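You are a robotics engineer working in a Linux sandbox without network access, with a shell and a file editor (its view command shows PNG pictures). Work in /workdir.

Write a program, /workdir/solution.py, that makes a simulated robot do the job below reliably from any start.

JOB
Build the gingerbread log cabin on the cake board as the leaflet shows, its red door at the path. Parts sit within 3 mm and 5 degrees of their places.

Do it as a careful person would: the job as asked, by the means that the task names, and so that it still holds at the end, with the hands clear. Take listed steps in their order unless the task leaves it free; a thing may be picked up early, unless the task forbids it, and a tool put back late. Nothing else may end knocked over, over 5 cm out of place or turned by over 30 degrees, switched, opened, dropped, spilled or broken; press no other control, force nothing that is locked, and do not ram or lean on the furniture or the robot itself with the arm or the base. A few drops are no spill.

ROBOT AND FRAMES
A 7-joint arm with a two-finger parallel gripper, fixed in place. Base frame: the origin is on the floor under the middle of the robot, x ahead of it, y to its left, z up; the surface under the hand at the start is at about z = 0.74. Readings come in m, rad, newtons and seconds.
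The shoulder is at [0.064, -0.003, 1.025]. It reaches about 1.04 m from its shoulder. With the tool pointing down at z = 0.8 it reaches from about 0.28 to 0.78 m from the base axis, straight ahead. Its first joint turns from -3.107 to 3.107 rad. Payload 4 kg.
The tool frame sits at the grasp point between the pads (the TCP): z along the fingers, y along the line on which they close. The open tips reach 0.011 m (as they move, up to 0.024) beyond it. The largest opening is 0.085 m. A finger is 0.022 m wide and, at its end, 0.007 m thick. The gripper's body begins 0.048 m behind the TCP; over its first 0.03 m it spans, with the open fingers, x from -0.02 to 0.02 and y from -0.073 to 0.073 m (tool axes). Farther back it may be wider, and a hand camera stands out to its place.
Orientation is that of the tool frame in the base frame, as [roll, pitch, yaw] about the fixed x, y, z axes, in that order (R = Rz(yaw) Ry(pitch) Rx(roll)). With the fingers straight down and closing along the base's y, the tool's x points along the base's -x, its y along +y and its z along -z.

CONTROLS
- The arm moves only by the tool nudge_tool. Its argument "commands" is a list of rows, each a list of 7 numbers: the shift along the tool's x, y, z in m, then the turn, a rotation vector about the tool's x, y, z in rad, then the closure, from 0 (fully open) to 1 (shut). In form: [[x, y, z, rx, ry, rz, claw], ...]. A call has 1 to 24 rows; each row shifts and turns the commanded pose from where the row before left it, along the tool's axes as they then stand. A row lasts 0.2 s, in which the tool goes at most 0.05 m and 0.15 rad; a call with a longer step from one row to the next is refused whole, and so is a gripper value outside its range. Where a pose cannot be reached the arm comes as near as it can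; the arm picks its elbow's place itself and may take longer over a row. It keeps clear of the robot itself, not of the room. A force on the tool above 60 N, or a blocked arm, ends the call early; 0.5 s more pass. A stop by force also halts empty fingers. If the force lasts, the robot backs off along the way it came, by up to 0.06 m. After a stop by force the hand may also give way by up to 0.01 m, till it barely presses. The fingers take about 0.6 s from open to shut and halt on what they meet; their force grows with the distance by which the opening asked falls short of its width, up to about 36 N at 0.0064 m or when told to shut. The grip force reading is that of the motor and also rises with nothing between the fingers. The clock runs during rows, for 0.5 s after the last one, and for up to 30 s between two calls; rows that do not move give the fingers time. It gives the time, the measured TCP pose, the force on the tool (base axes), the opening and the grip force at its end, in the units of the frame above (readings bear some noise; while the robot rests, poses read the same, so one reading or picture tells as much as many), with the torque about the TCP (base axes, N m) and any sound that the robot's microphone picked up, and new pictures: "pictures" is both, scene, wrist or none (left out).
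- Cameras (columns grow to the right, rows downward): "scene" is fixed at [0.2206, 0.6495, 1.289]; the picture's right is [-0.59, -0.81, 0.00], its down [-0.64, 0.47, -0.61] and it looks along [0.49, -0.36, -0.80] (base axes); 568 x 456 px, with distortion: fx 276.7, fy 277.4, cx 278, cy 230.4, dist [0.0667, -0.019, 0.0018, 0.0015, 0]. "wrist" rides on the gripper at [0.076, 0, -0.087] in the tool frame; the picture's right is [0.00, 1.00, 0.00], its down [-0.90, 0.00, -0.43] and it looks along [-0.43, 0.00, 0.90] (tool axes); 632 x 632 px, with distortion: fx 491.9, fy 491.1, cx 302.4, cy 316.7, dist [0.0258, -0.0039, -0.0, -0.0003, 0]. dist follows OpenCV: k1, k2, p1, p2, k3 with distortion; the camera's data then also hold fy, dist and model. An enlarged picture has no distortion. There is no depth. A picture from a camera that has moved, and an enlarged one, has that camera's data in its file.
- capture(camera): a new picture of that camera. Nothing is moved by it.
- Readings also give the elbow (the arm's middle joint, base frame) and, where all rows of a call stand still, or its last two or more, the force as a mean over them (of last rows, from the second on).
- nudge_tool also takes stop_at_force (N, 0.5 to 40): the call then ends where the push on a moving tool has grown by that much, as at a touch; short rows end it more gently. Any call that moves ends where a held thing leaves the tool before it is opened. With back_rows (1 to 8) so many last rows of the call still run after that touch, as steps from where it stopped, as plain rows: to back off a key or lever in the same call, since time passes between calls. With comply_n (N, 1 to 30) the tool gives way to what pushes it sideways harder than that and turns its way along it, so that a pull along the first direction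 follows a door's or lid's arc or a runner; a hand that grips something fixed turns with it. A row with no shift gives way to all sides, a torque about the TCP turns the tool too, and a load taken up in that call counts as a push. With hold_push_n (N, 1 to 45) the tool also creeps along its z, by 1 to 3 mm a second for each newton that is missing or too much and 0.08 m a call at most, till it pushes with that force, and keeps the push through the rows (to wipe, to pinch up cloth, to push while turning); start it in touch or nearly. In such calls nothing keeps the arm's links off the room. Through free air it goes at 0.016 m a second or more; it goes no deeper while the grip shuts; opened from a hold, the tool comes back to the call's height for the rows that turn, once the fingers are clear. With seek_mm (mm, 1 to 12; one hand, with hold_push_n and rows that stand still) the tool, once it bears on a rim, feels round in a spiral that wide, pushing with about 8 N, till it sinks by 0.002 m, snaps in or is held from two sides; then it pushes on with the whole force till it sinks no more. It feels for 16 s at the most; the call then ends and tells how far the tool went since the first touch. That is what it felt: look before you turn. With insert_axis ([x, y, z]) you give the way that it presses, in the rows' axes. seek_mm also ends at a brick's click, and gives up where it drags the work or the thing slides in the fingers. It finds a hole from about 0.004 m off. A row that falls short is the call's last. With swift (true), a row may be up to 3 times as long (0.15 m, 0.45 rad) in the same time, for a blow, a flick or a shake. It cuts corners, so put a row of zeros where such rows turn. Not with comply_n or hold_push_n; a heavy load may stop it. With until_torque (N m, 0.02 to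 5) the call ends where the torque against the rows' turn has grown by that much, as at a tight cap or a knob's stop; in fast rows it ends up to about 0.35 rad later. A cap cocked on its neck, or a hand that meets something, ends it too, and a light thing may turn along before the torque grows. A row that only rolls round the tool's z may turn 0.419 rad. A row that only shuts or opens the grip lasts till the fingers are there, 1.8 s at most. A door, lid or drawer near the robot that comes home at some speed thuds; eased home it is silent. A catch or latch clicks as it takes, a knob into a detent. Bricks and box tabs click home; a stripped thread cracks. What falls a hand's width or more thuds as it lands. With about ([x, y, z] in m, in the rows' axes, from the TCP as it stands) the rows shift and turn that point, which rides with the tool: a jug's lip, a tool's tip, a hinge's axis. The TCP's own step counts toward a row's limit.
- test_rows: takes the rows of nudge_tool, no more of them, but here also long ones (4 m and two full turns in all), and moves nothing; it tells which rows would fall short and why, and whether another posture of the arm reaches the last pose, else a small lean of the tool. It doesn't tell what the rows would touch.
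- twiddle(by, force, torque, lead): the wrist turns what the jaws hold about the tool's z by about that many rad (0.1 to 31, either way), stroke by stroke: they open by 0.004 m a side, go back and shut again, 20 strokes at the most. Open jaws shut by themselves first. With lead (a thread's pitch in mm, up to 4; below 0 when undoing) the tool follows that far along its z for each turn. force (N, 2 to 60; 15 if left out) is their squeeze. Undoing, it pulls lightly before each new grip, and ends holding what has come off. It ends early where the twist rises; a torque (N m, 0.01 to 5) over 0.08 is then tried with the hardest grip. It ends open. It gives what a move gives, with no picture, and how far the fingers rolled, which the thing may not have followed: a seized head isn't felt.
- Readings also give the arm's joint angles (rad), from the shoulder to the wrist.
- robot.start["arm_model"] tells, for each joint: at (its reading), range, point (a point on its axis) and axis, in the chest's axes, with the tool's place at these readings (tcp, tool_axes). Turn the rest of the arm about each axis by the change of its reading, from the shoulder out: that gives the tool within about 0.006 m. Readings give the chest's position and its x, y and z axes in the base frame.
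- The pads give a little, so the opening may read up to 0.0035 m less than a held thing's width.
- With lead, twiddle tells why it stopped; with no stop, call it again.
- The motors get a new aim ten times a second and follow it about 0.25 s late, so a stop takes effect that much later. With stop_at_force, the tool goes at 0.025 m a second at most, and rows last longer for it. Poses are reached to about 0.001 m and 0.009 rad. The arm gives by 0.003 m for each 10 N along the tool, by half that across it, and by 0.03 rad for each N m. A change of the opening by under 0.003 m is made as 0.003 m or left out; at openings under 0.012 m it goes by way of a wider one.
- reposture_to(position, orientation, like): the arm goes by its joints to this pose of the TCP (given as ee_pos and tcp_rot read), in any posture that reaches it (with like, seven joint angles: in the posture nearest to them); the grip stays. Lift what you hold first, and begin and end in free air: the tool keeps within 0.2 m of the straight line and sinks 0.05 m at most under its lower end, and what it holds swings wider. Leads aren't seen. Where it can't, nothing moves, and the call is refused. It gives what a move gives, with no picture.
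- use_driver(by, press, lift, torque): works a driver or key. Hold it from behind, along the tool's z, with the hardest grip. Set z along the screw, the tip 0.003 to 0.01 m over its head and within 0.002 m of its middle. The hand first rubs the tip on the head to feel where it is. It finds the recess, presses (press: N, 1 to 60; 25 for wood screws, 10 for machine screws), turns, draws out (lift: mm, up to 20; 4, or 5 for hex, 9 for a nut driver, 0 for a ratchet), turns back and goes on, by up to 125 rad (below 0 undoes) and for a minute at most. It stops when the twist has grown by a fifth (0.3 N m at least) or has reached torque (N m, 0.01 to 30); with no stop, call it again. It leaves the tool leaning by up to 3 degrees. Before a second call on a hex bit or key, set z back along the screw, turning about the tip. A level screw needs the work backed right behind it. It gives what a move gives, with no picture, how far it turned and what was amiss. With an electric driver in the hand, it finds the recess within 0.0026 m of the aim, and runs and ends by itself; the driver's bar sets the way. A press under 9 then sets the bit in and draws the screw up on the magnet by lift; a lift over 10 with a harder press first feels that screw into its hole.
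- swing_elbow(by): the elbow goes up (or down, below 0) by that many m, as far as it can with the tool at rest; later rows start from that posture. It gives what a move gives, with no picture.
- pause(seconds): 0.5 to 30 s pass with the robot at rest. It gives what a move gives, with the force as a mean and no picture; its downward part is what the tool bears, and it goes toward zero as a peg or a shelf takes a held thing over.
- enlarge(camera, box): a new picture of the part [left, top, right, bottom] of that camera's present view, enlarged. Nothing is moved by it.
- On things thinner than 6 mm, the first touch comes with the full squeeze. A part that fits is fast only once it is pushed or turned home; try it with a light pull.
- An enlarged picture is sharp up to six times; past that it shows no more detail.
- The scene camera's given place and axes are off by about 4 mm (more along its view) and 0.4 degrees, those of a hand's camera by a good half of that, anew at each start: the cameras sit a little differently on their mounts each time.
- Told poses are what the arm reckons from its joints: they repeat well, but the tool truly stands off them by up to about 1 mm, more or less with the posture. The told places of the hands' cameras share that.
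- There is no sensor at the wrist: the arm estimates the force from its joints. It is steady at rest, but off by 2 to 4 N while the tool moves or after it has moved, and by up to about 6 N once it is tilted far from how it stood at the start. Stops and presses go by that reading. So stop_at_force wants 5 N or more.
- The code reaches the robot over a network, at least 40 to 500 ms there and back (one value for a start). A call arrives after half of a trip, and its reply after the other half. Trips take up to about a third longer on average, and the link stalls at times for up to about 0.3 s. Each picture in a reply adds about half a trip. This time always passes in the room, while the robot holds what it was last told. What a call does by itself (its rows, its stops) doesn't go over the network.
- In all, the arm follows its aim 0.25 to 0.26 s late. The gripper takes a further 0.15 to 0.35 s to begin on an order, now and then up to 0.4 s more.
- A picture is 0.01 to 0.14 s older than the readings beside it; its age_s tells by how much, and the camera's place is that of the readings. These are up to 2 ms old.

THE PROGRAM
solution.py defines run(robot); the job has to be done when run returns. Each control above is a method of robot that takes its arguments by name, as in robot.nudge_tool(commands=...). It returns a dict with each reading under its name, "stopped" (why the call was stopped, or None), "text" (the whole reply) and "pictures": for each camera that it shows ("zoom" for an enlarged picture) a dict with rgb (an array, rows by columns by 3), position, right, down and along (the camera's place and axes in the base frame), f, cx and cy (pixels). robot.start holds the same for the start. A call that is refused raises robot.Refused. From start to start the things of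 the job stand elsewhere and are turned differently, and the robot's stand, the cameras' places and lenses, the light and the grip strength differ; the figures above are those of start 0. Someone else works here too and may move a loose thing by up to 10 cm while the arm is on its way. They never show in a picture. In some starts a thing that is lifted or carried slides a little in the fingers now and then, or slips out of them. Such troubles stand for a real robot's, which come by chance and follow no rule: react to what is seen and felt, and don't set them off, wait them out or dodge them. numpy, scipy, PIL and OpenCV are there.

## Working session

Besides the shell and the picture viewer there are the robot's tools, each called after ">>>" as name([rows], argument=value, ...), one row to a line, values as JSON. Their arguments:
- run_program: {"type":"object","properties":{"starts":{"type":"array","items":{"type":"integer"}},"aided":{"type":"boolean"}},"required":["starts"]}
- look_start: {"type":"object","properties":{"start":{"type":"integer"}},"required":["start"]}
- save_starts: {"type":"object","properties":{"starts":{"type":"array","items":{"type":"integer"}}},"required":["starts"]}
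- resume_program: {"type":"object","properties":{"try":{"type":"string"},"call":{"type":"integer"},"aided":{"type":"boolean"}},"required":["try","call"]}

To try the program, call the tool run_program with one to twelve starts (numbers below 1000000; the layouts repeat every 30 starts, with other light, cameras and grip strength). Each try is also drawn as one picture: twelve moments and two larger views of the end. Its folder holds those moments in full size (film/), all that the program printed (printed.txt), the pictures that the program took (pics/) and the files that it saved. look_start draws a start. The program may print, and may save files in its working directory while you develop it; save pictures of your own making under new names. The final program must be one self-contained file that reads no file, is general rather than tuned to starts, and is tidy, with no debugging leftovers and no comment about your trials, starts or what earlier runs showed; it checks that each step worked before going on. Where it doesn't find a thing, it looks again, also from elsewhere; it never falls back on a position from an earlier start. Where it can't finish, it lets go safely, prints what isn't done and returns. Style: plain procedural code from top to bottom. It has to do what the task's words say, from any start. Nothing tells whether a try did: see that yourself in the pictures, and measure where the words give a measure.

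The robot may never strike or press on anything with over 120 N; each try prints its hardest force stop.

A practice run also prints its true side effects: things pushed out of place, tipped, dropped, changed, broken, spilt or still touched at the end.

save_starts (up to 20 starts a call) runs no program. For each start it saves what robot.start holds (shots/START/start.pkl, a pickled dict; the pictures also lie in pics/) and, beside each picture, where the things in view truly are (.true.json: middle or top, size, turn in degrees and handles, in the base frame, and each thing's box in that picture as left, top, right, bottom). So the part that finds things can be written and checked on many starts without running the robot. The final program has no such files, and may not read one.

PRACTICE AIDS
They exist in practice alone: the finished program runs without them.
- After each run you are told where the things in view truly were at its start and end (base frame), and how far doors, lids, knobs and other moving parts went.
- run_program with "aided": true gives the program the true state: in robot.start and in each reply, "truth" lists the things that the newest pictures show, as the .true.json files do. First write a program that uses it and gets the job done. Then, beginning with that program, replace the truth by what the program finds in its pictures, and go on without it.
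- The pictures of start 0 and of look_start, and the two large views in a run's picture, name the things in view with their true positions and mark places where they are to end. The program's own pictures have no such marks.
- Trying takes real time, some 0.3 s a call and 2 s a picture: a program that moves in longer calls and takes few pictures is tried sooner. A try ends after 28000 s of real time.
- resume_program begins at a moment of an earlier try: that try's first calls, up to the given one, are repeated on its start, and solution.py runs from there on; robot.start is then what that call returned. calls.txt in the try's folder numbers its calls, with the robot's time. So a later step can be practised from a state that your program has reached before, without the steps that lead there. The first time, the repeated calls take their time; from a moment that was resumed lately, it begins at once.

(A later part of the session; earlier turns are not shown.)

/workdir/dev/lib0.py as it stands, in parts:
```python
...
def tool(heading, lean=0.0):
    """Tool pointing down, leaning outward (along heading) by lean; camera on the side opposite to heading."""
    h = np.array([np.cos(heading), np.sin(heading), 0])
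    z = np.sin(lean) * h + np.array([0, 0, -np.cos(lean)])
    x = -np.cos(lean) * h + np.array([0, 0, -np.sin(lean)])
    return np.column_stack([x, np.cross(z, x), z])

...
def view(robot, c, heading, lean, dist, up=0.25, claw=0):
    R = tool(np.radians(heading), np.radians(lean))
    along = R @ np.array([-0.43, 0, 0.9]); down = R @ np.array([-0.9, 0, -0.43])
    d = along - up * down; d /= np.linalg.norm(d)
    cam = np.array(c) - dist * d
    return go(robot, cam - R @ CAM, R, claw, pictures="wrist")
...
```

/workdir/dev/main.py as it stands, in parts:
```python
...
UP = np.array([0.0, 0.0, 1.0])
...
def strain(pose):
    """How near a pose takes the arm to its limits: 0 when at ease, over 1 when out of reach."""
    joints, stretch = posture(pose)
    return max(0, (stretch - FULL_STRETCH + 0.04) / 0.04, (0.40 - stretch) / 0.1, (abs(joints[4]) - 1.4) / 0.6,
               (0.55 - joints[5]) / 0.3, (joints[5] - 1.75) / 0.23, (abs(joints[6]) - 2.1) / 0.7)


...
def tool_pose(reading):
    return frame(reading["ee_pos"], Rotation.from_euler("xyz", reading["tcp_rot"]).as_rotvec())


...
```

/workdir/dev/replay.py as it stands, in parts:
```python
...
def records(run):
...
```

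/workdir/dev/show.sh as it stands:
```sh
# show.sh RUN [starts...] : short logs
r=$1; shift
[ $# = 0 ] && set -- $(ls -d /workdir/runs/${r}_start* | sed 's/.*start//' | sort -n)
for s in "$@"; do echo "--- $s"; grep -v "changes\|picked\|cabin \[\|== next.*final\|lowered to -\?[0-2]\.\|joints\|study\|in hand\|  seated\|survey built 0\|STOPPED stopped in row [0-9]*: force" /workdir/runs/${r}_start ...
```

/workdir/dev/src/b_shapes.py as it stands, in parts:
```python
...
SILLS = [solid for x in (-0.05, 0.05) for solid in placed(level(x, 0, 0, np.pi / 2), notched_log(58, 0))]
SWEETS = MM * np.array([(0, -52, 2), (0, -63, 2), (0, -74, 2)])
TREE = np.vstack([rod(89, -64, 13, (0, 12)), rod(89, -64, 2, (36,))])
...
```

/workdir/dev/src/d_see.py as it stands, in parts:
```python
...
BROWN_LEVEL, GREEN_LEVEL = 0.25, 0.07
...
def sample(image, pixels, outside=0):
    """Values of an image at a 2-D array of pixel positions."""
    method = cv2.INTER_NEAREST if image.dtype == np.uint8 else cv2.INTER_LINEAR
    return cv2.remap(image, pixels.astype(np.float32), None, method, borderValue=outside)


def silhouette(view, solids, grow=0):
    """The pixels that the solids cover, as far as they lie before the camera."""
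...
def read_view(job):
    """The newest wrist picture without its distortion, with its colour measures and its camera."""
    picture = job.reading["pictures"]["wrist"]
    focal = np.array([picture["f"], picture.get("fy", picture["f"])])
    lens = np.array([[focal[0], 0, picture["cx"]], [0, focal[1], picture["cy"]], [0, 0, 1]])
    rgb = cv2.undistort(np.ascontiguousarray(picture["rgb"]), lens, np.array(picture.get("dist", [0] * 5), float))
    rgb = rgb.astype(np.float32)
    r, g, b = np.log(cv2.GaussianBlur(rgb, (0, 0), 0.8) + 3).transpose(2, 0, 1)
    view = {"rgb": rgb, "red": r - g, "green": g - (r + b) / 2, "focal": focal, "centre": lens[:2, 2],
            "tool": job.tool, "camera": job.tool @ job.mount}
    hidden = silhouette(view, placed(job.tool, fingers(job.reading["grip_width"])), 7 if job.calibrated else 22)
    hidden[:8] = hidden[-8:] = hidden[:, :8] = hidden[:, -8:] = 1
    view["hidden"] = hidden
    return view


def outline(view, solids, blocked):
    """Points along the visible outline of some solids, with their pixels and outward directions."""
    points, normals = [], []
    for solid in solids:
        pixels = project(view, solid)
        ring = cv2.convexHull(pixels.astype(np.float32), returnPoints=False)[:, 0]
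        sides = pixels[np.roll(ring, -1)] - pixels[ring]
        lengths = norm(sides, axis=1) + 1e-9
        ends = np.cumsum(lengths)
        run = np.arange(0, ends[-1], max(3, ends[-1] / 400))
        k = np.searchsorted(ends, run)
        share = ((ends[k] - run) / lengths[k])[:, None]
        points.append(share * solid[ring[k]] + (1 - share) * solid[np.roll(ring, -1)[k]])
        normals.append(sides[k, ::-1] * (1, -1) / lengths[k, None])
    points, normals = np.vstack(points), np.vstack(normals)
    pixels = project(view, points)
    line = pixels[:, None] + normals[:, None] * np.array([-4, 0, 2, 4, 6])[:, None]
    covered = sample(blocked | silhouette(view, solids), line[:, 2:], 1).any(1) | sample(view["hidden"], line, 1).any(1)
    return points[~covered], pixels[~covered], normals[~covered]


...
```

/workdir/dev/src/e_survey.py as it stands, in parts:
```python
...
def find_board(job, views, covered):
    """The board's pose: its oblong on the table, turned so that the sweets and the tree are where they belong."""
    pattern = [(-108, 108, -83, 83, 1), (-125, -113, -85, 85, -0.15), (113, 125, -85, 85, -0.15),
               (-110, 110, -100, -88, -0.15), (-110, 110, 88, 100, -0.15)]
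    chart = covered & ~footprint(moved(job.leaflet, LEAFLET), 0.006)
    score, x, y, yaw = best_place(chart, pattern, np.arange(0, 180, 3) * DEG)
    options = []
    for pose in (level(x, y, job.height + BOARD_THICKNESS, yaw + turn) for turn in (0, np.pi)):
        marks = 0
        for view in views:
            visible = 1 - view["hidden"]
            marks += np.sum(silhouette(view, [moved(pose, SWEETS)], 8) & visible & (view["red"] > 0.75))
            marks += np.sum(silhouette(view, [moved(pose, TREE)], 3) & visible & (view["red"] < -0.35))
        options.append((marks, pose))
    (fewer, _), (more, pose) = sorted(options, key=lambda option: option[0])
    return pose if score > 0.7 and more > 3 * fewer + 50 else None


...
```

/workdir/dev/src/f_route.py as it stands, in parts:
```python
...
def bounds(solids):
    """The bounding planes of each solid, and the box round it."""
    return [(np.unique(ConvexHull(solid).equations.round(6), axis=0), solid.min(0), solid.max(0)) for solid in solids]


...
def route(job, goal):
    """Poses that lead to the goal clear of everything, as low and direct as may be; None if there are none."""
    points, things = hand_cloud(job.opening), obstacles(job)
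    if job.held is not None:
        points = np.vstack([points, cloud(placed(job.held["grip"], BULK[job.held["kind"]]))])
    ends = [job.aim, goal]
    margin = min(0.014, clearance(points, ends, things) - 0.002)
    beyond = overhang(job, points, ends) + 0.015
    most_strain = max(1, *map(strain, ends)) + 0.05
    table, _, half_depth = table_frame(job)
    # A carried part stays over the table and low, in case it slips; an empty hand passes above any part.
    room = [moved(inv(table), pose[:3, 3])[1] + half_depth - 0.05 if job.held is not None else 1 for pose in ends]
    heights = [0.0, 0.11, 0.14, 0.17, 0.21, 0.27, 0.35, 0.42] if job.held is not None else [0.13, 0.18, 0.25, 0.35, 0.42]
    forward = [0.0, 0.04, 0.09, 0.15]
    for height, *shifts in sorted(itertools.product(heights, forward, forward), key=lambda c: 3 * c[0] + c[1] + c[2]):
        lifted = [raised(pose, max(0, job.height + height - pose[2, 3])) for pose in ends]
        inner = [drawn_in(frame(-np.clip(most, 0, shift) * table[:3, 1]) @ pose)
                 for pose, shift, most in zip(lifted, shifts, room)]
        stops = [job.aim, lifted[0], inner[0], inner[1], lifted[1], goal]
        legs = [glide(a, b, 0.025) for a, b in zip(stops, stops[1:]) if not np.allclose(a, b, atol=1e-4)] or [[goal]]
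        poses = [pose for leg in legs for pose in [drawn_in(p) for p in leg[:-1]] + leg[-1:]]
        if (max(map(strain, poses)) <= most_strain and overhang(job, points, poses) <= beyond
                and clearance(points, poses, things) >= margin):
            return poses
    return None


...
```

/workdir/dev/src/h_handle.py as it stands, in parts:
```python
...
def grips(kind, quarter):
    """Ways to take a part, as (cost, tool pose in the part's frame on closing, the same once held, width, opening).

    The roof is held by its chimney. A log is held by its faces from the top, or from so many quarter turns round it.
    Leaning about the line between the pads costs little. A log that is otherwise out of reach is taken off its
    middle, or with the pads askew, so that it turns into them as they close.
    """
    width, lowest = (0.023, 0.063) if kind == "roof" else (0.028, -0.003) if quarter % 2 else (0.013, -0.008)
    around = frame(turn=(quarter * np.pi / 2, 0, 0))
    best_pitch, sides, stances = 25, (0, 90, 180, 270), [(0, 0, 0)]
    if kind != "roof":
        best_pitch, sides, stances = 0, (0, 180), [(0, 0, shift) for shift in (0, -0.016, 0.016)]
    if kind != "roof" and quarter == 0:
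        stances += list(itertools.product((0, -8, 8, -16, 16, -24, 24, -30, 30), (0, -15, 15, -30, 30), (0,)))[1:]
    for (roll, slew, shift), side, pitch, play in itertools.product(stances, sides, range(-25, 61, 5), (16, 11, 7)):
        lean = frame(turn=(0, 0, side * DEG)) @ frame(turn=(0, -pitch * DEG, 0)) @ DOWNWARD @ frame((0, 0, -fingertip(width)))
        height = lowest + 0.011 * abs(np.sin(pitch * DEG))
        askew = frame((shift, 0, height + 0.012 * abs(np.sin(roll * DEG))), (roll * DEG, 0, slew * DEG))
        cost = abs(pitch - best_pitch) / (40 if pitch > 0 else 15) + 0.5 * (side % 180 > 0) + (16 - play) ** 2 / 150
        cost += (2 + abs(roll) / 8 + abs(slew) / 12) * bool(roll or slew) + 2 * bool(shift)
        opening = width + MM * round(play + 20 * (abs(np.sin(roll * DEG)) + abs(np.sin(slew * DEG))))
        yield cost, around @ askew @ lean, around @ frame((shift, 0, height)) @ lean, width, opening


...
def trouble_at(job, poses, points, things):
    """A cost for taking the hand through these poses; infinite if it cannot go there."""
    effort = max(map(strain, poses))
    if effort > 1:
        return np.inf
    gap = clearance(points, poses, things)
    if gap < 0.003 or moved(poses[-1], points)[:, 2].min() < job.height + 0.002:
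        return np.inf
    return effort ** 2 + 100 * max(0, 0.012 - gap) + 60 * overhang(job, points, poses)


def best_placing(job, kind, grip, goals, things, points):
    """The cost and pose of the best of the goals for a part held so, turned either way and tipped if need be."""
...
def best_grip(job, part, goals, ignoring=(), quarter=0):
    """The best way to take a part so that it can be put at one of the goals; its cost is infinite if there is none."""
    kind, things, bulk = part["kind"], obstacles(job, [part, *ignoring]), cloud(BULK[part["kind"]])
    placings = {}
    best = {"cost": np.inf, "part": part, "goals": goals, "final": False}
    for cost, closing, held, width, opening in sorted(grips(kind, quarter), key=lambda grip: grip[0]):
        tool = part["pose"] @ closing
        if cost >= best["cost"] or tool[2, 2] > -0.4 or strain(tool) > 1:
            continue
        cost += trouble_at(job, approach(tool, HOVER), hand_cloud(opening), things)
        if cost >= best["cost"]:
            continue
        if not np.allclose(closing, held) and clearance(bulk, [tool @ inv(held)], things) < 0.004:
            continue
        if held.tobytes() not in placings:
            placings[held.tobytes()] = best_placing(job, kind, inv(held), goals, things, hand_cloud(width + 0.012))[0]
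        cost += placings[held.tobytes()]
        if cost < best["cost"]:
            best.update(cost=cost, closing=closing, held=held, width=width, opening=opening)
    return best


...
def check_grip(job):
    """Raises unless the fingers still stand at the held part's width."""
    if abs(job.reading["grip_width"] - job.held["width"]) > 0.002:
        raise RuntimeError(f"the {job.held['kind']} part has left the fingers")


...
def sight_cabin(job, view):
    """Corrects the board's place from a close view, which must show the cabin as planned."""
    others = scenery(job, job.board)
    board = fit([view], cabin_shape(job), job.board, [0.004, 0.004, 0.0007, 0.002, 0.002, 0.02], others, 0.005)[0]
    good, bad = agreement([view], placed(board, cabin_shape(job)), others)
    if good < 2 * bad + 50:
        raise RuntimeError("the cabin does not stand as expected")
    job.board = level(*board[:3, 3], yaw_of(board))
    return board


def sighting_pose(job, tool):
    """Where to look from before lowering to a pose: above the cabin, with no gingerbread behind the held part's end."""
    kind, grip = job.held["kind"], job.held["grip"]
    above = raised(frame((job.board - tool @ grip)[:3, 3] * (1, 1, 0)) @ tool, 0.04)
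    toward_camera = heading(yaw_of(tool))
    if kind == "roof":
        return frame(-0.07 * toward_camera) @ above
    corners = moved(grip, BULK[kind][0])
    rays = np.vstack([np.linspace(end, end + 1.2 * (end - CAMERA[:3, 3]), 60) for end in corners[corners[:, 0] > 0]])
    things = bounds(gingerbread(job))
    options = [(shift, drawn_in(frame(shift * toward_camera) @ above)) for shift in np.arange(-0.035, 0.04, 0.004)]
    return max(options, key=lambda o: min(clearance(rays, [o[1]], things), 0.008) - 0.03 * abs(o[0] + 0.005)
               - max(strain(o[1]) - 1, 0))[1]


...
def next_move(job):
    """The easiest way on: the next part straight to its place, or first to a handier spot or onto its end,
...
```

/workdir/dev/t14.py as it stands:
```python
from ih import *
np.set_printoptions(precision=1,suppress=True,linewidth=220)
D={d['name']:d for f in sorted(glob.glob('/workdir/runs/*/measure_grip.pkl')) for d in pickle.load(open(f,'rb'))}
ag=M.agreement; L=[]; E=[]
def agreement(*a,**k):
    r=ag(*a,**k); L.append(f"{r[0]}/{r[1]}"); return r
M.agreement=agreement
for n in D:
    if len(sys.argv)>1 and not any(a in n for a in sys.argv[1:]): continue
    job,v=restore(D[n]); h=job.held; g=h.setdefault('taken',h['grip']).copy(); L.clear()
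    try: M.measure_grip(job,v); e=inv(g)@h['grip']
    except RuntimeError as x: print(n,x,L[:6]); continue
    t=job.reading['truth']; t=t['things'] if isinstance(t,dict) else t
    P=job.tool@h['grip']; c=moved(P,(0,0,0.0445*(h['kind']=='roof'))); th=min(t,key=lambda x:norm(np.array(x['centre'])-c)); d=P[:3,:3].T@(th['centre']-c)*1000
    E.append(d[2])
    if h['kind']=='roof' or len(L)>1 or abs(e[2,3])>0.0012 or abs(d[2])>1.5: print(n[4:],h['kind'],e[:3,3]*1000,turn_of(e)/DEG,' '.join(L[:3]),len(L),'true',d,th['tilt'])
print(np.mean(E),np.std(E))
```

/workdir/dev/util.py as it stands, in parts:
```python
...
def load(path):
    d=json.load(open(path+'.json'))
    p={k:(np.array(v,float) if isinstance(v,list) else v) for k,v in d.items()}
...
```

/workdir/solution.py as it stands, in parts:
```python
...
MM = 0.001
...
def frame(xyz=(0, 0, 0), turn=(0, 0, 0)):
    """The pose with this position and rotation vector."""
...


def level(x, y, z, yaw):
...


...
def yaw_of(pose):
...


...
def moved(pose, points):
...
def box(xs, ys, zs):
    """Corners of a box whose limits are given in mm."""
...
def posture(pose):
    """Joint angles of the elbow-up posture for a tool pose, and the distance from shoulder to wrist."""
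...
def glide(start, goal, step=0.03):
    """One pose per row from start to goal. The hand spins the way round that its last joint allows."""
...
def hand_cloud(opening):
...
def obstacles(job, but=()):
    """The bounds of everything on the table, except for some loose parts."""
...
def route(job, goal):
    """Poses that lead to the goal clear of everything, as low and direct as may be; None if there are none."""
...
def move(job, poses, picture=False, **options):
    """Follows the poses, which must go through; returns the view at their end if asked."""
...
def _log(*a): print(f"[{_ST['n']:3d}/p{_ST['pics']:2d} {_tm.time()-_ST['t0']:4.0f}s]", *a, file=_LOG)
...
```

View /workdir/dev/a.png

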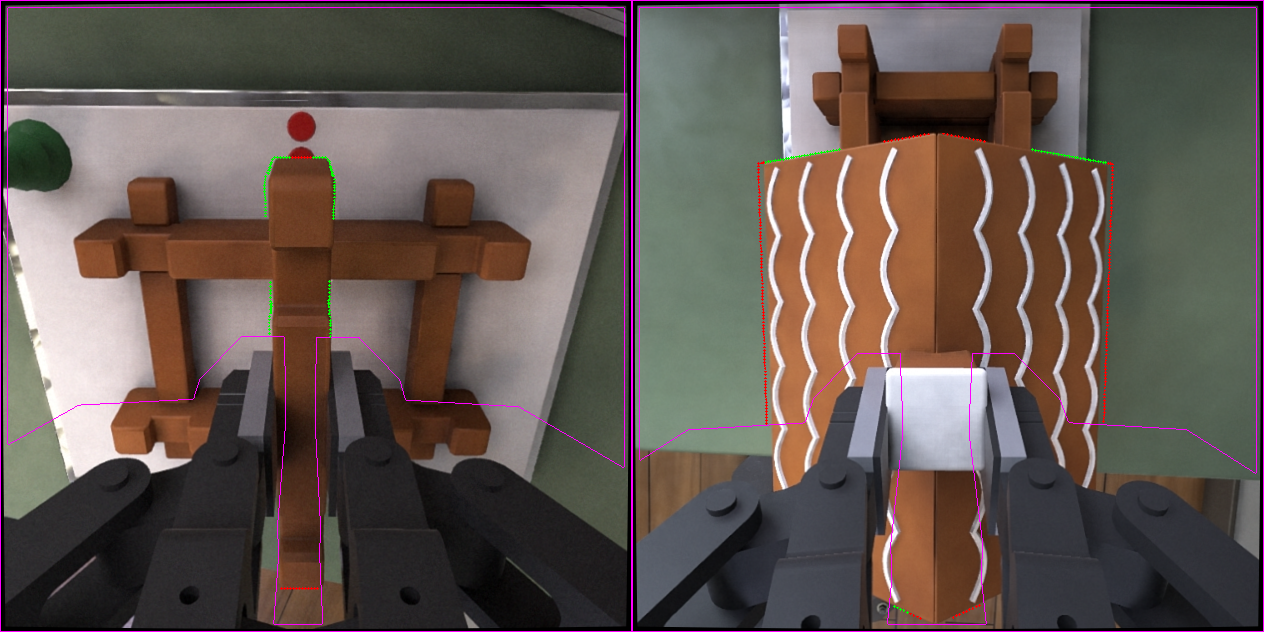

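```bash
cd /workdir; python3 - <<'EOF'
p='dev/src/d_see.py'; s=open(p).read()
s=s.replace('''    view["hidden"] = hidden
''','''    view["hidden"], view["floor"] = hidden, np.zeros_like(hidden)
    if job.calibrated:
        view["floor"] = (view["red"] > BROWN_LEVEL / 2) & (1 - silhouette(view, [job.table]))
''')
s=s.replace('''    covered = sample(blocked | silhouette(view, solids), line[:, 2:], 1).any(1) | sample(view["hidden"], line, 1).any(1)
''','''    covered = sample(blocked | view["floor"] | silhouette(view, solids), line[:, 2:], 1).any(1)
    covered |= sample(view["hidden"], line, 1).any(1)
''')
open(p,'w').write(s)
p='dev/src/b_shapes.py'; s=open(p).read()
s=s.replace("SWEETS = MM * np.array([(0, -52, 2), (0, -63, 2), (0, -74, 2)])","SWEETS = box((-5, 5), (-79, -47), (0, 3))")
open(p,'w').write(s)
p='dev/src/e_survey.py'; s=open(p).read()
s=s.replace("[moved(pose, SWEETS)], 8)","[moved(pose, SWEETS)], 4)")
open(p,'w').write(s)
p='dev/src/h_handle.py'; s=open(p).read()
s=s.replace("job.board = level(*board[:3, 3], yaw_of(board))","job.board = level(*board[:2, 3], job.board[2, 3], yaw_of(board))")
s=s.replace("frame(-0.07 * toward_camera) @ above","frame(-0.075 * toward_camera) @ above")
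open(p,'w').write(s)
open('dev/drops.py','w').write('''
# ======== forced drops, for practice
_sight = sighting_pose
_DR = {"done": set(), "rng": None}
def sighting_pose(job, tool):
    pose = _sight(job, tool)
    if _DR["rng"] is None:
        _DR["rng"] = np.random.default_rng(int(abs(job.robot.start["ee_pos"][0]) * 1e4) + _SEED)
        _DR["at"] = set(_DR["rng"].choice(_WHICH, _COUNT, replace=False))
    rng = _DR["rng"]
    if job.built in _DR["at"] and job.built not in _DR["done"]:
        _DR["done"].add(job.built)
        poses = route(job, pose)
        mode = rng.choice(_MODES)
        if mode == "flat":
            poses = [job.aim] + glide(job.aim, frame((0, 0, 0.01)) @ job.aim @ frame(turn=(0.45 * rng.choice([-1, 1]), 0, 0)))
        elif mode == "late":
            poses = poses[:max(1, len(poses) - rng.integers(0, 6))]
        else:
            poses = poses[:max(1, rng.integers(0, len(poses)))]
        move(job, poses)
        _log("FORCED DROP", mode, job.held["kind"], (job.tool @ job.held["grip"])[:3, 3] * 1000)
        job.opening = job.held["width"] + 0.02
        move(job, [job.aim] * 4)
        check_grip(job)
    return pose
''')
EOF
cat > dev/mkdrop.sh <<'EOF'
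# mkdrop.sh SEED WHICH COUNT MODES
cd /workdir; sh dev/mk.sh; echo "_SEED, _WHICH, _COUNT, _MODES = $1, $2, $3, $4" >> solution.py; cat dev/drops.py >> solution.py
EOF
sh dev/mk.sh; python3 dev/t14.py 015_start7/p21 015_start9/p55 015_start7/p25| cut -c1-150; cat > dev/t24.py <<'EOF'
import sys; sys.path.insert(0,'/workdir/dev')
from ih import *
np.set_printoptions(precision=2,suppress=True,linewidth=220)
def show(w):
    h=w['held']; print('  ',w['part']['kind'],'final',w['final'],'cost',round(w['cost'],1),'width',w['width'],'tool z',(w['part']['pose']@w['closing'])[:3,2],'goals',len(w['goals']))
for f in sys.argv[1:]:
    d=pickle.load(open(f'runs/{f}/next_move.pkl','rb'))[0]
    job=types.SimpleNamespace(**d); print(f)
    part=[p for p in job.parts if p['kind']=='plain'][0]
    part['pose']=frame((0,0,-0.0075))@part['pose']@frame(turn=(np.pi/2,0,0))
    for k in range(3):
        t=time.time()
        try: w=M.next_move(job)
        except RuntimeError as e: print('  ',e); break
        show(w)
        if w['final']: break
        c,pose=best_placing(job,'plain',inv(w['held']),w['goals'],obstacles(job,[part]),hand_cloud(w['width']+.012))
        print('      to',pose[:3,3],'tool z',(pose@w['held'])[:3,2],posture(pose@w['held'])[0],round(time.time()-t),'s')
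        part['pose']=pose
d=pickle.load(open(f'runs/015_start4/next_move.pkl','rb'))[3]; show(M.next_move(types.SimpleNamespace(**d)))
EOF
python3 dev/t24.py 015_start0 015_start3 015_start11 015_start14
```

```text
start7/p25 short [-0.1 -0.4 -3.1] [ 0.  -0.   0.1] 101/0 1 true [0.1 0.3 1. ] 0
start9/p55 roof [ 0.   0.1 -0.5] [ 0.1 -0.  -0.1] 124/25 1 true [0.4 0.2 1.3] 0
1.1802369145391938 0.1289323669729528
015_start0
   plain final False cost 0.7 width 0.028 tool z [-0.17  0.3  -0.94] goals 35
      to [0.62 0.15 0.81] tool z [ 0.24  0.91 -0.34] [-0.31  1.11  0.    1.63 -1.39  1.27 -0.43] 4 s
   plain final False cost 4.6 width 0.013 tool z [ 0.62 -0.17 -0.77] goals 17
      to [ 0.76 -0.03  0.75] tool z [ 0.54 -0.54 -0.64] [ 0.29  1.06  0.    1.49  1.49  0.74 -2.33] 1 s
   plain final True cost 0.7 width 0.013 tool z [ 0.06 -0.06 -1.  ] goals 1
015_start3
   plain final False cost 0.6 width 0.028 tool z [ 0.18 -0.29 -0.94] goals 31
      to [0.62 0.18 0.81] tool z [ 0.66 -0.66 -0.34] [0.87 1.13 0.   1.54 1.33 1.3  0.49] 2 s
   plain final False cost 4.8 width 0.013 tool z [ 0.45  0.45 -0.77] goals 24
      to [0.71 0.09 0.75] tool z [ 0.54 -0.54 -0.64] [ 0.53  1.06  0.    1.5   1.32  0.87 -2.38] 1 s
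   plain final True cost 1.4 width 0.013 tool z [ 0.3  -0.3  -0.91] goals 1
015_start11
   plain final False cost 0.7 width 0.028 tool z [ 0.  0. -1.] goals 34
      to [ 0.74 -0.08  0.81] tool z [0.71 0.71 0.  ] [-0.62  1.4   0.    1.29 -1.72  1.5   2.7 ] 4 s
   plain final False cost 4.2 width 0.013 tool z [ 0.5  -0.5  -0.71] goals 24
      to [ 0.76 -0.1   0.75] tool z [ 0.5   0.5  -0.71] [-0.47  1.11  0.    1.25 -1.1   0.85  2.05] 1 s
   plain final True cost 0.9 width 0.013 tool z [ 0.06  0.06 -1.  ] goals 1
015_start14
   plain final False cost 0.5 width 0.028 tool z [ 0.28 -0.2  -0.94] goals 38
      to [0.37 0.32 0.81] tool z [-0.25  0.91 -0.34] [ 0.04  1.04  0.    2.01 -1.32  1.24 -0.09] 4 s
   plain final False cost 5.5 width 0.013 tool z [-0.55 -0.15 -0.82] goals 24
      to [0.39 0.27 0.75] tool z [-0.58  0.58 -0.57] [ 0.14  1.09  0.    1.54 -0.74  1.31  2.73] 1 s
   plain final True cost 0.6 width 0.013 tool z [ 0.  0. -1.] goals 1
   roof final False cost 5.2 width 0.023 tool z [ 0.33 -0.26 -0.91] goals 24
```

```bash
cd /workdir; python3 - <<'EOF'
p='dev/src/h_handle.py'; s=open(p).read()
s=s.replace("if cost >= best[\"cost\"] or tool[2, 2] > -0.4 or strain(tool) > 1:","if cost >= best[\"cost\"] or strain(tool) > 1:")
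s=s.replace('''    if effort > 1:
        return np.inf''','''    if effort > 1 or poses[-1][2, 2] > -0.45:
        return np.inf''')
s=s.replace("best_pitch, sides, stances = 0, (0, 180),","best_pitch, sides, stances = 45 * (quarter % 2), (0, 180),")
open(p,'w').write(s)
p='dev/src/f_route.py'; s=open(p).read()
s=s.replace('''    points, things = hand_cloud(job.opening), obstacles(job)
    if job.held is not None:''','''    points, things = hand_cloud(job.opening), obstacles(job) + bounds([np.vstack([job.table, job.table - 0.1 * UP])])
    if job.held is not None:''')
open(p,'w').write(s)
EOF
sh dev/mkdrop.sh 1 "[0,1,2,3,4,5]" 1 "['flat']"
```

```text
(no output)
```

>>> run_program(starts=[34,43,41,15,16,17], aided=true)

```text
start 34: the program ran to its end; ended at 548 s after 143 calls; force stops 0; side effects: none; picture: runs/016_start34/film.png
truly, at the start (base frame, m): cake board middle [0.563, 0.218, 0.764], turned -40.0 degrees; door log middle [0.379, 0.39, 0.754], turned -56.0 degrees; long log middle [0.693, 0.039, 0.754], turned 132.0 degrees; short log middle [0.316, 0.541, 0.754], turned -133.0 degrees; window log middle [0.341, 0.332, 0.754], turned -30.0 degrees; short log middle [0.913, 0.025, 0.754], turned 54.0 degrees; window log middle [0.436, 0.435, 0.754], turned 114.0 degrees; cabin roof middle [0.81, 0.084, 0.784], turned -38.0 degrees
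truly, at the end (base frame, m): cake board middle [0.563, 0.218, 0.764], turned -40.0 degrees; door log middle [0.54, 0.191, 0.766], turned 140.0 degrees; long log middle [0.586, 0.246, 0.766], turned -40.0 degrees; short log middle [0.525, 0.25, 0.78], turned -130.0 degrees; window log middle [0.341, 0.332, 0.754], turned -30.0 degrees; short log middle [0.757, 0.004, 0.798], turned 48.0 degrees; window log middle [0.436, 0.435, 0.754], turned 114.0 degrees; cabin roof middle [0.846, 0.159, 0.784], turned -22.0 degrees; cabin leaflet middle [0.649, 0.395, 0.888], turned -43.0 degrees
Looking again: the roof part is not between the fingers.
Looking again: the short part is not between the fingers.
Looking again: the short part has left the fingers.
Looking again: there is no clear way for the hand.
Looking again: a move ended early: the arm fell short.
Looking again: a move ended early: the arm fell short.
Not done; still to be built on: short, window, window, roof

start 43: the program ran to its end; ended at 335 s after 78 calls; force stops 0; side effects: none; picture: runs/016_start43/film.png
truly, at the start (base frame, m): cake board middle [0.573, 0.128, 0.764], turned 122.0 degrees; door log middle [0.36, 0.328, 0.754], turned -38.0 degrees; long log middle [0.711, -0.083, 0.754], turned -29.0 degrees; short log middle [0.211, 0.38, 0.754], turned -9.0 degrees; window log middle [0.331, 0.264, 0.754], turned -26.0 degrees; short log middle [0.954, 0.044, 0.754], turned 177.0 degrees; window log middle [0.469, 0.396, 0.754], turned 143.0 degrees; cabin roof middle [0.803, -0.007, 0.784], turned -36.0 degrees; cabin leaflet middle [0.689, 0.312, 0.888], turned -45.0 degrees
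truly, at the end (base frame, m): cake board middle [0.573, 0.128, 0.764], turned 122.0 degrees; door log middle [0.36, 0.328, 0.754], turned -38.0 degrees; short log middle [0.211, 0.38, 0.754], turned -9.0 degrees; window log middle [0.331, 0.264, 0.754], turned -26.0 degrees; short log middle [0.954, 0.044, 0.754], turned 177.0 degrees; window log middle [0.469, 0.396, 0.754], turned 143.0 degrees; cabin roof middle [0.803, -0.007, 0.784], turned -36.0 degrees; cabin leaflet middle [0.689, 0.312, 0.888], turned -45.0 degrees
Looking again: the plain part has left the fingers.
Looking again: the plain part is out of reach.
Looking again: the plain part is out of reach.
Looking again: the plain part is out of reach.
Looking again: the plain part is out of reach.
Looking again: a move ended early: the arm fell short.
Not done; still to be built on: plain, door, short, short, window, window, roof

start 41: the program ran to its end; ended at 288 s after 81 calls; force stops 0; side effects: none; picture: runs/016_start41/film.png
truly, at the start (base frame, m): cake board middle [0.489, 0.221, 0.764], turned -62.0 degrees; door log middle [0.32, 0.386, 0.754], turned 130.0 degrees; long log middle [0.636, -0.079, 0.754], turned 148.0 degrees; short log middle [0.287, 0.524, 0.754], turned 72.0 degrees; window log middle [0.26, 0.345, 0.754], turned 118.0 degrees; short log middle [0.889, 0.0, 0.754], turned 21.0 degrees; window log middle [0.374, 0.445, 0.754], turned -82.0 degrees; cabin roof middle [0.683, 0.033, 0.784], turned -39.0 degrees; cabin leaflet middle [0.626, 0.367, 0.888], turned -45.0 degrees
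truly, at the end (base frame, m): cake board middle [0.489, 0.221, 0.764], turned -62.0 degrees; door log middle [0.459, 0.407, 0.812], turned -14.0 degrees; long log middle [0.521, 0.237, 0.766], turned -62.0 degrees; short log middle [0.287, 0.524, 0.754], turned 72.0 degrees; window log middle [0.26, 0.345, 0.754], turned 118.0 degrees; short log middle [0.889, 0.0, 0.754], turned 21.0 degrees; window log middle [0.374, 0.445, 0.754], turned -82.0 degrees; cabin roof middle [0.683, 0.033, 0.784], turned -39.0 degrees; cabin leaflet middle [0.626, 0.367, 0.888], turned -45.0 degrees
Looking again: the door part has left the fingers.
Looking again: there is no clear way for the hand.
Looking again: no door part is in sight.
Looking again: a move ended early: the arm fell short.
Looking again: a move ended early: the arm fell short.
Looking again: a move ended early: the arm fell short.
Not done; still to be built on: door, short, short, window, window, roof

start 15: the program ran to its end; ended at 526 s after 154 calls; force stops 0; side effects: none; picture: runs/016_start15/film.png
truly, at the start (base frame, m): cake board middle [0.612, 0.28, 0.764], turned -50.0 degrees; door log middle [0.41, 0.443, 0.754], turned -33.0 degrees; long log middle [0.693, 0.02, 0.754], turned -54.0 degrees; short log middle [0.312, 0.603, 0.754], turned -43.0 degrees; window log middle [0.367, 0.378, 0.754], turned -19.0 degrees; short log middle [0.847, -0.039, 0.754], turned 32.0 degrees; window log middle [0.436, 0.516, 0.754], turned 116.0 degrees; cabin roof middle [0.759, 0.131, 0.784], turned 140.0 degrees
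truly, at the end (base frame, m): cake board middle [0.612, 0.28, 0.764], turned -50.0 degrees; door log middle [0.584, 0.257, 0.766], turned 130.0 degrees; long log middle [0.639, 0.303, 0.766], turned 130.0 degrees; short log middle [0.579, 0.319, 0.78], turned -140.0 degrees; window log middle [0.368, 0.431, 0.812], turned -165.0 degrees; short log middle [0.644, 0.242, 0.78], turned 40.0 degrees; window log middle [0.64, 0.304, 0.794], turned -50.0 degrees; cabin roof middle [0.759, 0.131, 0.784], turned 140.0 degrees; cabin leaflet middle [0.737, 0.402, 0.888], turned -46.0 degrees
Looking again: the window part has left the fingers.
Looking again: no window part is in sight.
Looking again: there is no clear way for the hand.
Looking again: no window part is in sight.
Looking again: no window part is in sight.
Looking again: no window part is in sight.
Not done; still to be built on: window, roof

start 16: the program ran to its end; ended at 350 s after 119 calls; force stops 0; side effects: none; picture: runs/016_start16/film.png
truly, at the start (base frame, m): cake board middle [0.61, 0.25, 0.764], turned -48.0 degrees; door log middle [0.439, 0.392, 0.754], turned -43.0 degrees; long log middle [0.702, 0.011, 0.754], turned -46.0 degrees; short log middle [0.424, 0.573, 0.754], turned 26.0 degrees; window log middle [0.396, 0.362, 0.754], turned -49.0 degrees; short log middle [0.904, -0.057, 0.754], turned -164.0 degrees; window log middle [0.469, 0.445, 0.754], turned -45.0 degrees; cabin roof middle [0.83, 0.086, 0.784], turned -38.0 degrees
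truly, at the end (base frame, m): cake board middle [0.61, 0.25, 0.764], turned -48.0 degrees; long log middle [0.638, 0.274, 0.766], turned 132.0 degrees; short log middle [0.578, 0.287, 0.78], turned -138.0 degrees; window log middle [0.585, 0.226, 0.794], turned 132.0 degrees; window log middle [0.637, 0.273, 0.794], turned 132.0 degrees; cabin roof middle [0.611, 0.25, 0.838], turned -48.0 degrees; cabin leaflet middle [0.745, 0.398, 0.888], turned -45.0 degrees
Looking again: a move ended early: the arm fell short.

start 17: the program ran to its end; ended at 513 s after 146 calls; force stops 0; side effects: none; picture: runs/016_start17/film.png
truly, at the start (base frame, m): cake board middle [0.514, 0.322, 0.764], turned -45.0 degrees; door log middle [0.298, 0.454, 0.754], turned -56.0 degrees; long log middle [0.501, 0.157, 0.754], turned -37.0 degrees; short log middle [0.199, 0.578, 0.754], turned -97.0 degrees; window log middle [0.268, 0.395, 0.754], turned -53.0 degrees; short log middle [0.751, 0.0, 0.754], turned -121.0 degrees; window log middle [0.331, 0.644, 0.754], turned 23.0 degrees; cabin roof middle [0.687, 0.131, 0.784], turned 46.0 degrees; cabin leaflet middle [0.646, 0.432, 0.888], turned -44.0 degrees
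truly, at the end (base frame, m): cake board middle [0.514, 0.322, 0.764], turned -45.0 degrees; door log middle [0.489, 0.297, 0.766], turned 135.0 degrees; long log middle [0.539, 0.348, 0.766], turned 135.0 degrees; short log middle [0.478, 0.357, 0.78], turned -134.0 degrees; window log middle [0.268, 0.395, 0.754], turned -53.0 degrees; short log middle [0.761, -0.03, 0.798], turned -45.0 degrees; window log middle [0.331, 0.644, 0.754], turned 23.0 degrees; cabin roof middle [0.687, 0.131, 0.784], turned 46.0 degrees; cabin leaflet middle [0.646, 0.432, 0.888], turned -44.0 degrees
Looking again: the short part has left the fingers.
Looking again: there is no clear way for the hand.
Looking again: no short part is in sight.
Looking again: no short part is in sight.
Looking again: the short part is not between the fingers.
Looking again: no short part is in sight.
Not done; still to be built on: short, window, window, roof
```

```bash
cd /workdir; W=200 N=16 sh dev/show.sh 016
```

```text
--- 15
[ 74/p31   96s]   UNSEATED [0.8 0.5 3.1]mm [ 0.1 -1.9 -0.2]deg 307/1 1
[ 83/p36  106s] FORCED DROP flat window [366.1 371.1 807.7]
[ 84/p36  106s] RAISED in seat : the window part has left the fingers
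[ 94/p44  125s]   UNSEATED [ -0.5   0.5 -10.8]mm [-0.3  0.8 -0. ]deg 228/165 3
[ 98/p47  133s] STRAY window none 0/235 0/243 0/229 0/226 0/233 0/243 0/227 0/224
[ 98/p47  133s] survey built 5 roof [758.9 132.1] 140
[ 98/p47  133s] RAISED in next_move : no window part is in sight
[106/p54  149s] survey built 5 roof [759.2 130.6] 139; window [371.  388.2] 161 z747 up[0. 1. 0.]
[106/p54  151s] == next 5 window MOVE cost 0.4 pitch 90 skew [0. 0. 0.] open 44
[116/p56  165s] == next 5 window MOVE cost 4.3 pitch 30 skew [ 0. -0.  0.] open 29
[116/p56  166s] RAISED in travel : there is no clear way for the hand
[126/p64  185s]   UNSEATED [ -0.2   0.6 -11.5]mm [-0.3  0.9 -0.1]deg 237/162 3
[130/p67  194s] STRAY window none 0/207 0/198 0/203 0/184 0/209 0/208 0/207 0/196
[130/p67  194s] survey built 5 roof [759.6 132.2] 140
[130/p67  194s] RAISED in next_move : no window part is in sight
[139/p75  212s]   UNSEATED [ -0.4   0.5 -13. ]mm [-0.3  0.8 -0. ]deg 234/161 3
--- 16
[ 43/p20   64s] RAISED in move : a move ended early: the arm fell short
[ 60/p31   93s] survey built 2 roof [831.5  84.7] 142; window [469.7 445.2] 135; window [397.5 362.8] 132; short [906.  -57.6] 16; short [404.9 567.8] 135
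[116/p50  157s]   lowered to 3.0 off [1.2 2. ]
[119/p51  160s] end
--- 17
[ 57/p26   73s] FORCED DROP flat short [756.3  -3.7 807.7]
[ 58/p26   73s] RAISED in seat : the short part has left the fingers
[ 70/p36   97s] survey built 3 roof [687.5 131.9] 46; window [330.8 645.3] 23; window [267.5 395.3] 128; short [784.1 -18.6] 57 z746 up[0. 1. 0.]; plain [425.5 153.7] 135
[ 70/p36  100s] == next 3 short MOVE cost 0.0 pitch 90 skew [0. 0. 0.] open 44
[ 81/p38  114s] == next 3 short MOVE cost 4.3 pitch 50 skew [0. 0. 0.] open 29
[ 81/p38  114s] RAISED in travel : there is no clear way for the hand
[ 98/p52  143s]   UNSEATED [ -0.4  -0.3 -27.2]mm [-0.4  0.4 -0. ]deg 335/70 3
[101/p55  149s] STRAY short none 62/185 44/185 46/183 0/184 62/180 42/179 43/178 0/180
[101/p55  149s] survey built 3 roof [688.6 132.2] 45; window [331.2 644.6] 23; window [266.9 395.5] 128; plain [351.8 229.7] 135
[101/p55  149s] RAISED in next_move : no short part is in sight
[112/p64  174s]   UNSEATED [ -0.7  -0.2 -26.5]mm [-0.4  1.3  0. ]deg 334/66 3
[115/p67  182s] STRAY short none 62/141 52/149 54/141 0/130 60/141 53/151 56/142 0/131
[115/p67  182s] survey built 3 roof [687.9 132.4] 46; window [331.4 644.7] 23; window [267.7 395.4] 128; plain [428.7 150.6] 135; plain [339.7 240.1] 135
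[115/p67  182s] RAISED in next_move : no short part is in sight
[127/p77  205s] survey built 3 roof [688.2 132.1] 46; window [331.3 645.2] 23; window [267.6 395.4] 128; short [424.1 155.2] 135
[130/p79  210s] RAISED in pick : the short part is not between the fingers
--- 34
[ 49/p23   80s] == next 3 roof MOVE cost 5.1 pitch 25 skew [-0.  0. -0.] open 39
[ 52/p25   84s] RAISED in pick : the roof part is not between the fingers
[ 63/p35  109s] survey built 3 roof [845.4 159.7] 157; window [340.7 332.3] 150; window [435.8 435.5] 115; short [912.7  26.7] 54; plain [484.1  93.4] 135; short [303.4 273.9] 135
[ 66/p37  113s] RAISED in pick : the short part is not between the fingers
[ 82/p52  147s] survey built 3 roof [845.4 159. ] 157; window [341.5 332.6] 150; window [436.  435.7] 115; short [913.1  26.7] 54; plain [426.5 151.5] 135; plain [172.6 405. ] 135; plain [532.9  45.3]
[ 82/p52  147s] == next 3 short MOVE cost 5.1 pitch 55 skew [ 0. -0.  0.] open 29
[ 97/p56  162s] FORCED DROP flat short [764.    2.2 808. ]
[ 98/p56  163s] RAISED in seat : the short part has left the fingers
[112/p68  196s] survey built 3 roof [845.5 159.4] 158; window [435.9 435.5] 115; window [340.8 332.3] 150; short [751.8   6.4] 73 z747 up[0. 1. 0.]; plain [487.3  91.4] 135; plain [ 704.9 -126.1] 135;
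[112/p68  200s] == next 3 short MOVE cost 0.0 pitch 90 skew [0. 0. 0.] open 44
[122/p70  215s] == next 3 short MOVE cost 3.8 pitch 30 skew [ 0. -0.  0.] open 29
[122/p70  215s] RAISED in travel : there is no clear way for the hand
[134/p80  242s] RAISED in move : a move ended early: the arm fell short
[143/p88  260s] RAISED in move : a move ended early: the arm fell short
[143/p88  260s] end
--- 41
[ 32/p17   50s] FORCED DROP flat door [314.6 380.7 810.2]
[ 33/p17   51s] RAISED in seat : the door part has left the fingers
[ 44/p27   74s]   UNSEATED [0. 0. 0.]mm [0. 0. 0.]deg 0/627 3
[ 47/p30   80s] STRAY door [298.4 368.  750.1]mm [ 83.2 -38.7 -39.3]deg 188/697 542/217 584/175 727/54 205/594 556/207 583/178 727/54
[ 47/p30   80s] survey built 1 roof [679.4  28.9] 140; window [372.7 443.5] 99; window [260.3 345.3] 118; short [889.4  -0.7] 21; short [285.5 523.1] 72; door [298.4 368. ] -50 z750 up[-0.  1.  0.]
[ 47/p30   89s] == next 1 door MOVE cost 1.3 pitch 90 skew [ 0.  0. -0.] open 39
[ 56/p32  102s] == next 1 door MOVE cost 5.5 pitch 50 skew [ 0. -0. -0.] open 29
[ 56/p32  103s] RAISED in travel : there is no clear way for the hand
[ 67/p41  127s]   UNSEATED [ 0. -0.  0.]mm [ 0.  0. -0.]deg 0/611 3
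[ 71/p44  134s] STRAY door none 26/174 21/195 24/236 0/136 28/194 21/189 23/215 0/145
[ 71/p44  134s] survey built 1 roof [680.7  30.6] 140; window [372.8 443.5] 99; window [260.  345.4] 118; short [889.8  -0. ] 21; short [285.7 523.1] 72
[ 71/p44  134s] RAISED in next_move : no door part is in sight
[ 77/p49  141s] RAISED in move : a move ended early: the arm fell short
[ 79/p50  142s] RAISED in move : a move ended early: the arm fell short
[ 81/p51  144s] RAISED in move : a move ended early: the arm fell short
[ 81/p51  144s] end
--- 43
[ 23/p13   37s] FORCED DROP flat plain [713.7 -76.7 808.2]
[ 24/p13   37s] RAISED in seat : the plain part has left the fingers
[ 36/p23   64s] RAISED in next_move : the plain part is out of reach
[ 46/p31   92s] RAISED in next_move : the plain part is out of reach
[ 58/p40  122s] RAISED in next_move : the plain part is out of reach
[ 70/p50  150s] RAISED in next_move : the plain part is out of reach
[ 78/p56  171s] RAISED in move : a move ended early: the arm fell short
[ 78/p56  171s] end
```

```bash
cd /workdir; cat > dev/calls.py <<'EOF'
import sys; sys.path.insert(0,'/workdir/dev')
from replay import *
np.set_printoptions(precision=2,suppress=True,linewidth=220)
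rec=records(sys.argv[1])
for i in range(int(sys.argv[2]),int(sys.argv[3])+1):
    n,kw,r=rec[i]; T=tool_pose(r); p,st=posture(T)
    print(i,n[:5],len(kw.get('commands',[])),np.round(np.array(r['ee_pos'])*1000),np.array(r['joint angles']),'mine',p[[0,4,5,6]],round(st,3),r['stopped'] or '', '| '+' '.join(l for l in r['text'].splitlines() if 'short' in l or 'reach' in l)[:260])
EOF
python3 dev/calls.py runs/016_start16 41 44; python3 dev/calls.py runs/016_start41 71 79;  python3 dev/calls.py runs/016_start43 76 78; python3 dev/calls.py runs/016_start34 131 134
```

```text
41 nudge 3 [425. 573. 770.] [ 1.    1.16  0.02  0.78 -0.03  1.2  -0.55] mine [ 1.   -0.    1.2  -0.55] 0.681  | 
42 nudge 6 [426. 573. 813.] [ 1.    1.11  0.02  0.75 -0.02  1.28 -0.55] mine [ 1.   -0.    1.28 -0.56] 0.685  | 
43 nudge 5 [424. 571. 818.] [ 1.12  1.44  0.2   0.03  0.07  1.86 -0.61] mine [ 1.12  0.26  1.85 -0.62] 0.735  | out of reach, approached as far as the arm can: row 5 (row 5: joint 4 at its end (1 is at the shoulder); short by 0.003 m and 0.105 rad)
44 nudge 3 [418. 559. 839.] [ 1.14  1.28  0.19  0.34  0.08  1.71 -0.61] mine [ 1.12  0.26  1.71 -0.65] 0.725  | 
71 nudge 15 [ 650. -132.  945.] [-0.42  0.84 -0.48  0.99  0.36  1.39  1.43] mine [-0.22  0.01  1.35  1.63] 0.647  | 
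72 nudge 11 [ 650. -132.  945.] [-0.42  0.84 -0.48  0.99  0.36  1.39  1.43] mine [-0.22  0.01  1.35  1.63] 0.647  | 
73 nudge 21 [ 454.  214. 1187.] [-0.19 -0.03 -0.65  1.55 -0.04  1.1   0.04] mine [ 0.5 -0.   1.1  0. ] 0.525  | 
74 nudge 10 [ 601.  -66. 1187.] [-0.43  0.22 -0.41  1.3   0.13  1.14 -0.09] mine [-0.12  0.    1.13 -0.  ] 0.587  | 
75 nudge 17 [ 169.  321. 1186.] [-0.05 -0.47 -0.64  1.76 -0.59  1.36  0.67] mine [ 1.24 -0.    1.16  0.  ] 0.471  | 
76 nudge 5 [ 230.  395. 1186.] [-0.33 -0.23 -1.14  1.59 -0.39  1.18  0.38] mine [1.17 0.   1.11 0.  ] 0.515  | 
77 nudge 17 [ 384.  255. 1186.] [-0.69 -0.24 -0.96  1.63 -0.44  1.2   0.52] mine [ 0.61 -0.08  1.11  0.16] 0.505  | out of reach, approached as far as the arm can: row 6 (row 6: the arm would meet the robot's body; short by 0.031 m and 0.07 rad)
78 nudge 11 [ 384.  255. 1186.] [-0.69 -0.24 -0.96  1.63 -0.44  1.2   0.52] mine [ 0.62 -0.07  1.11  0.15] 0.505  | 
79 nudge 7 [ 384.  255. 1186.] [-0.69 -0.24 -0.96  1.63 -0.44  1.2   0.52] mine [ 0.62 -0.07  1.11  0.15] 0.505  | out of reach, approached as far as the arm can: row 1 (row 1: the arm would meet the robot's body; short by 0.019 m and 0.052 rad)
76 nudge 15 [586. 131. 906.] [ 2.81 -0.94  2.    1.38  0.84  1.36 -0.57] mine [ 0.24 -0.    1.13  0.  ] 0.578  | 
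77 nudge 15 [569. 140. 907.] [ 2.75 -1.09  1.68  1.45  1.09  1.53  0.88] mine [0.27 0.01 1.08 1.63] 0.561  | 
78 nudge 24 [433. 342. 882.] [ 3.06 -1.03  1.63  2.05  1.56  1.2  -2.47] mine [ 0.8   0.35  0.28 -1.56] 0.402  | out of reach, approached as far as the arm can: row 23 (row 23: joint 1 at its end (1 is at the shoulder); short by 0.011 m and 0.105 rad)
131 nudge 15 [574. 224. 926.] [ 3.   -0.97  1.94  1.27  0.88  1.46 -0.56] mine [ 0.41  0.    1.21 -0.  ] 0.601  | 
132 nudge 15 [556. 230. 927.] [ 2.96 -1.1   1.66  1.34  1.1   1.6   0.93] mine [0.44 0.01 1.17 1.63] 0.586  | 
133 nudge 11 [413. 386. 880.] [ 2.99 -1.18  1.55  1.93  1.38  1.06  0.69] mine [ 0.68 -0.61  0.47  2.33] 0.437  | 
134 nudge 21 [398. 391. 883.] [ 3.06 -1.08  1.61  1.97  1.41  1.05  0.44] mine [ 0.77 -0.4   0.38  1.94] 0.426  | out of reach, approached as far as the arm can: row 2 (row 2: joint 1 at its end (1 is at the shoulder); short by 0.008 m and 0.07 rad)
```

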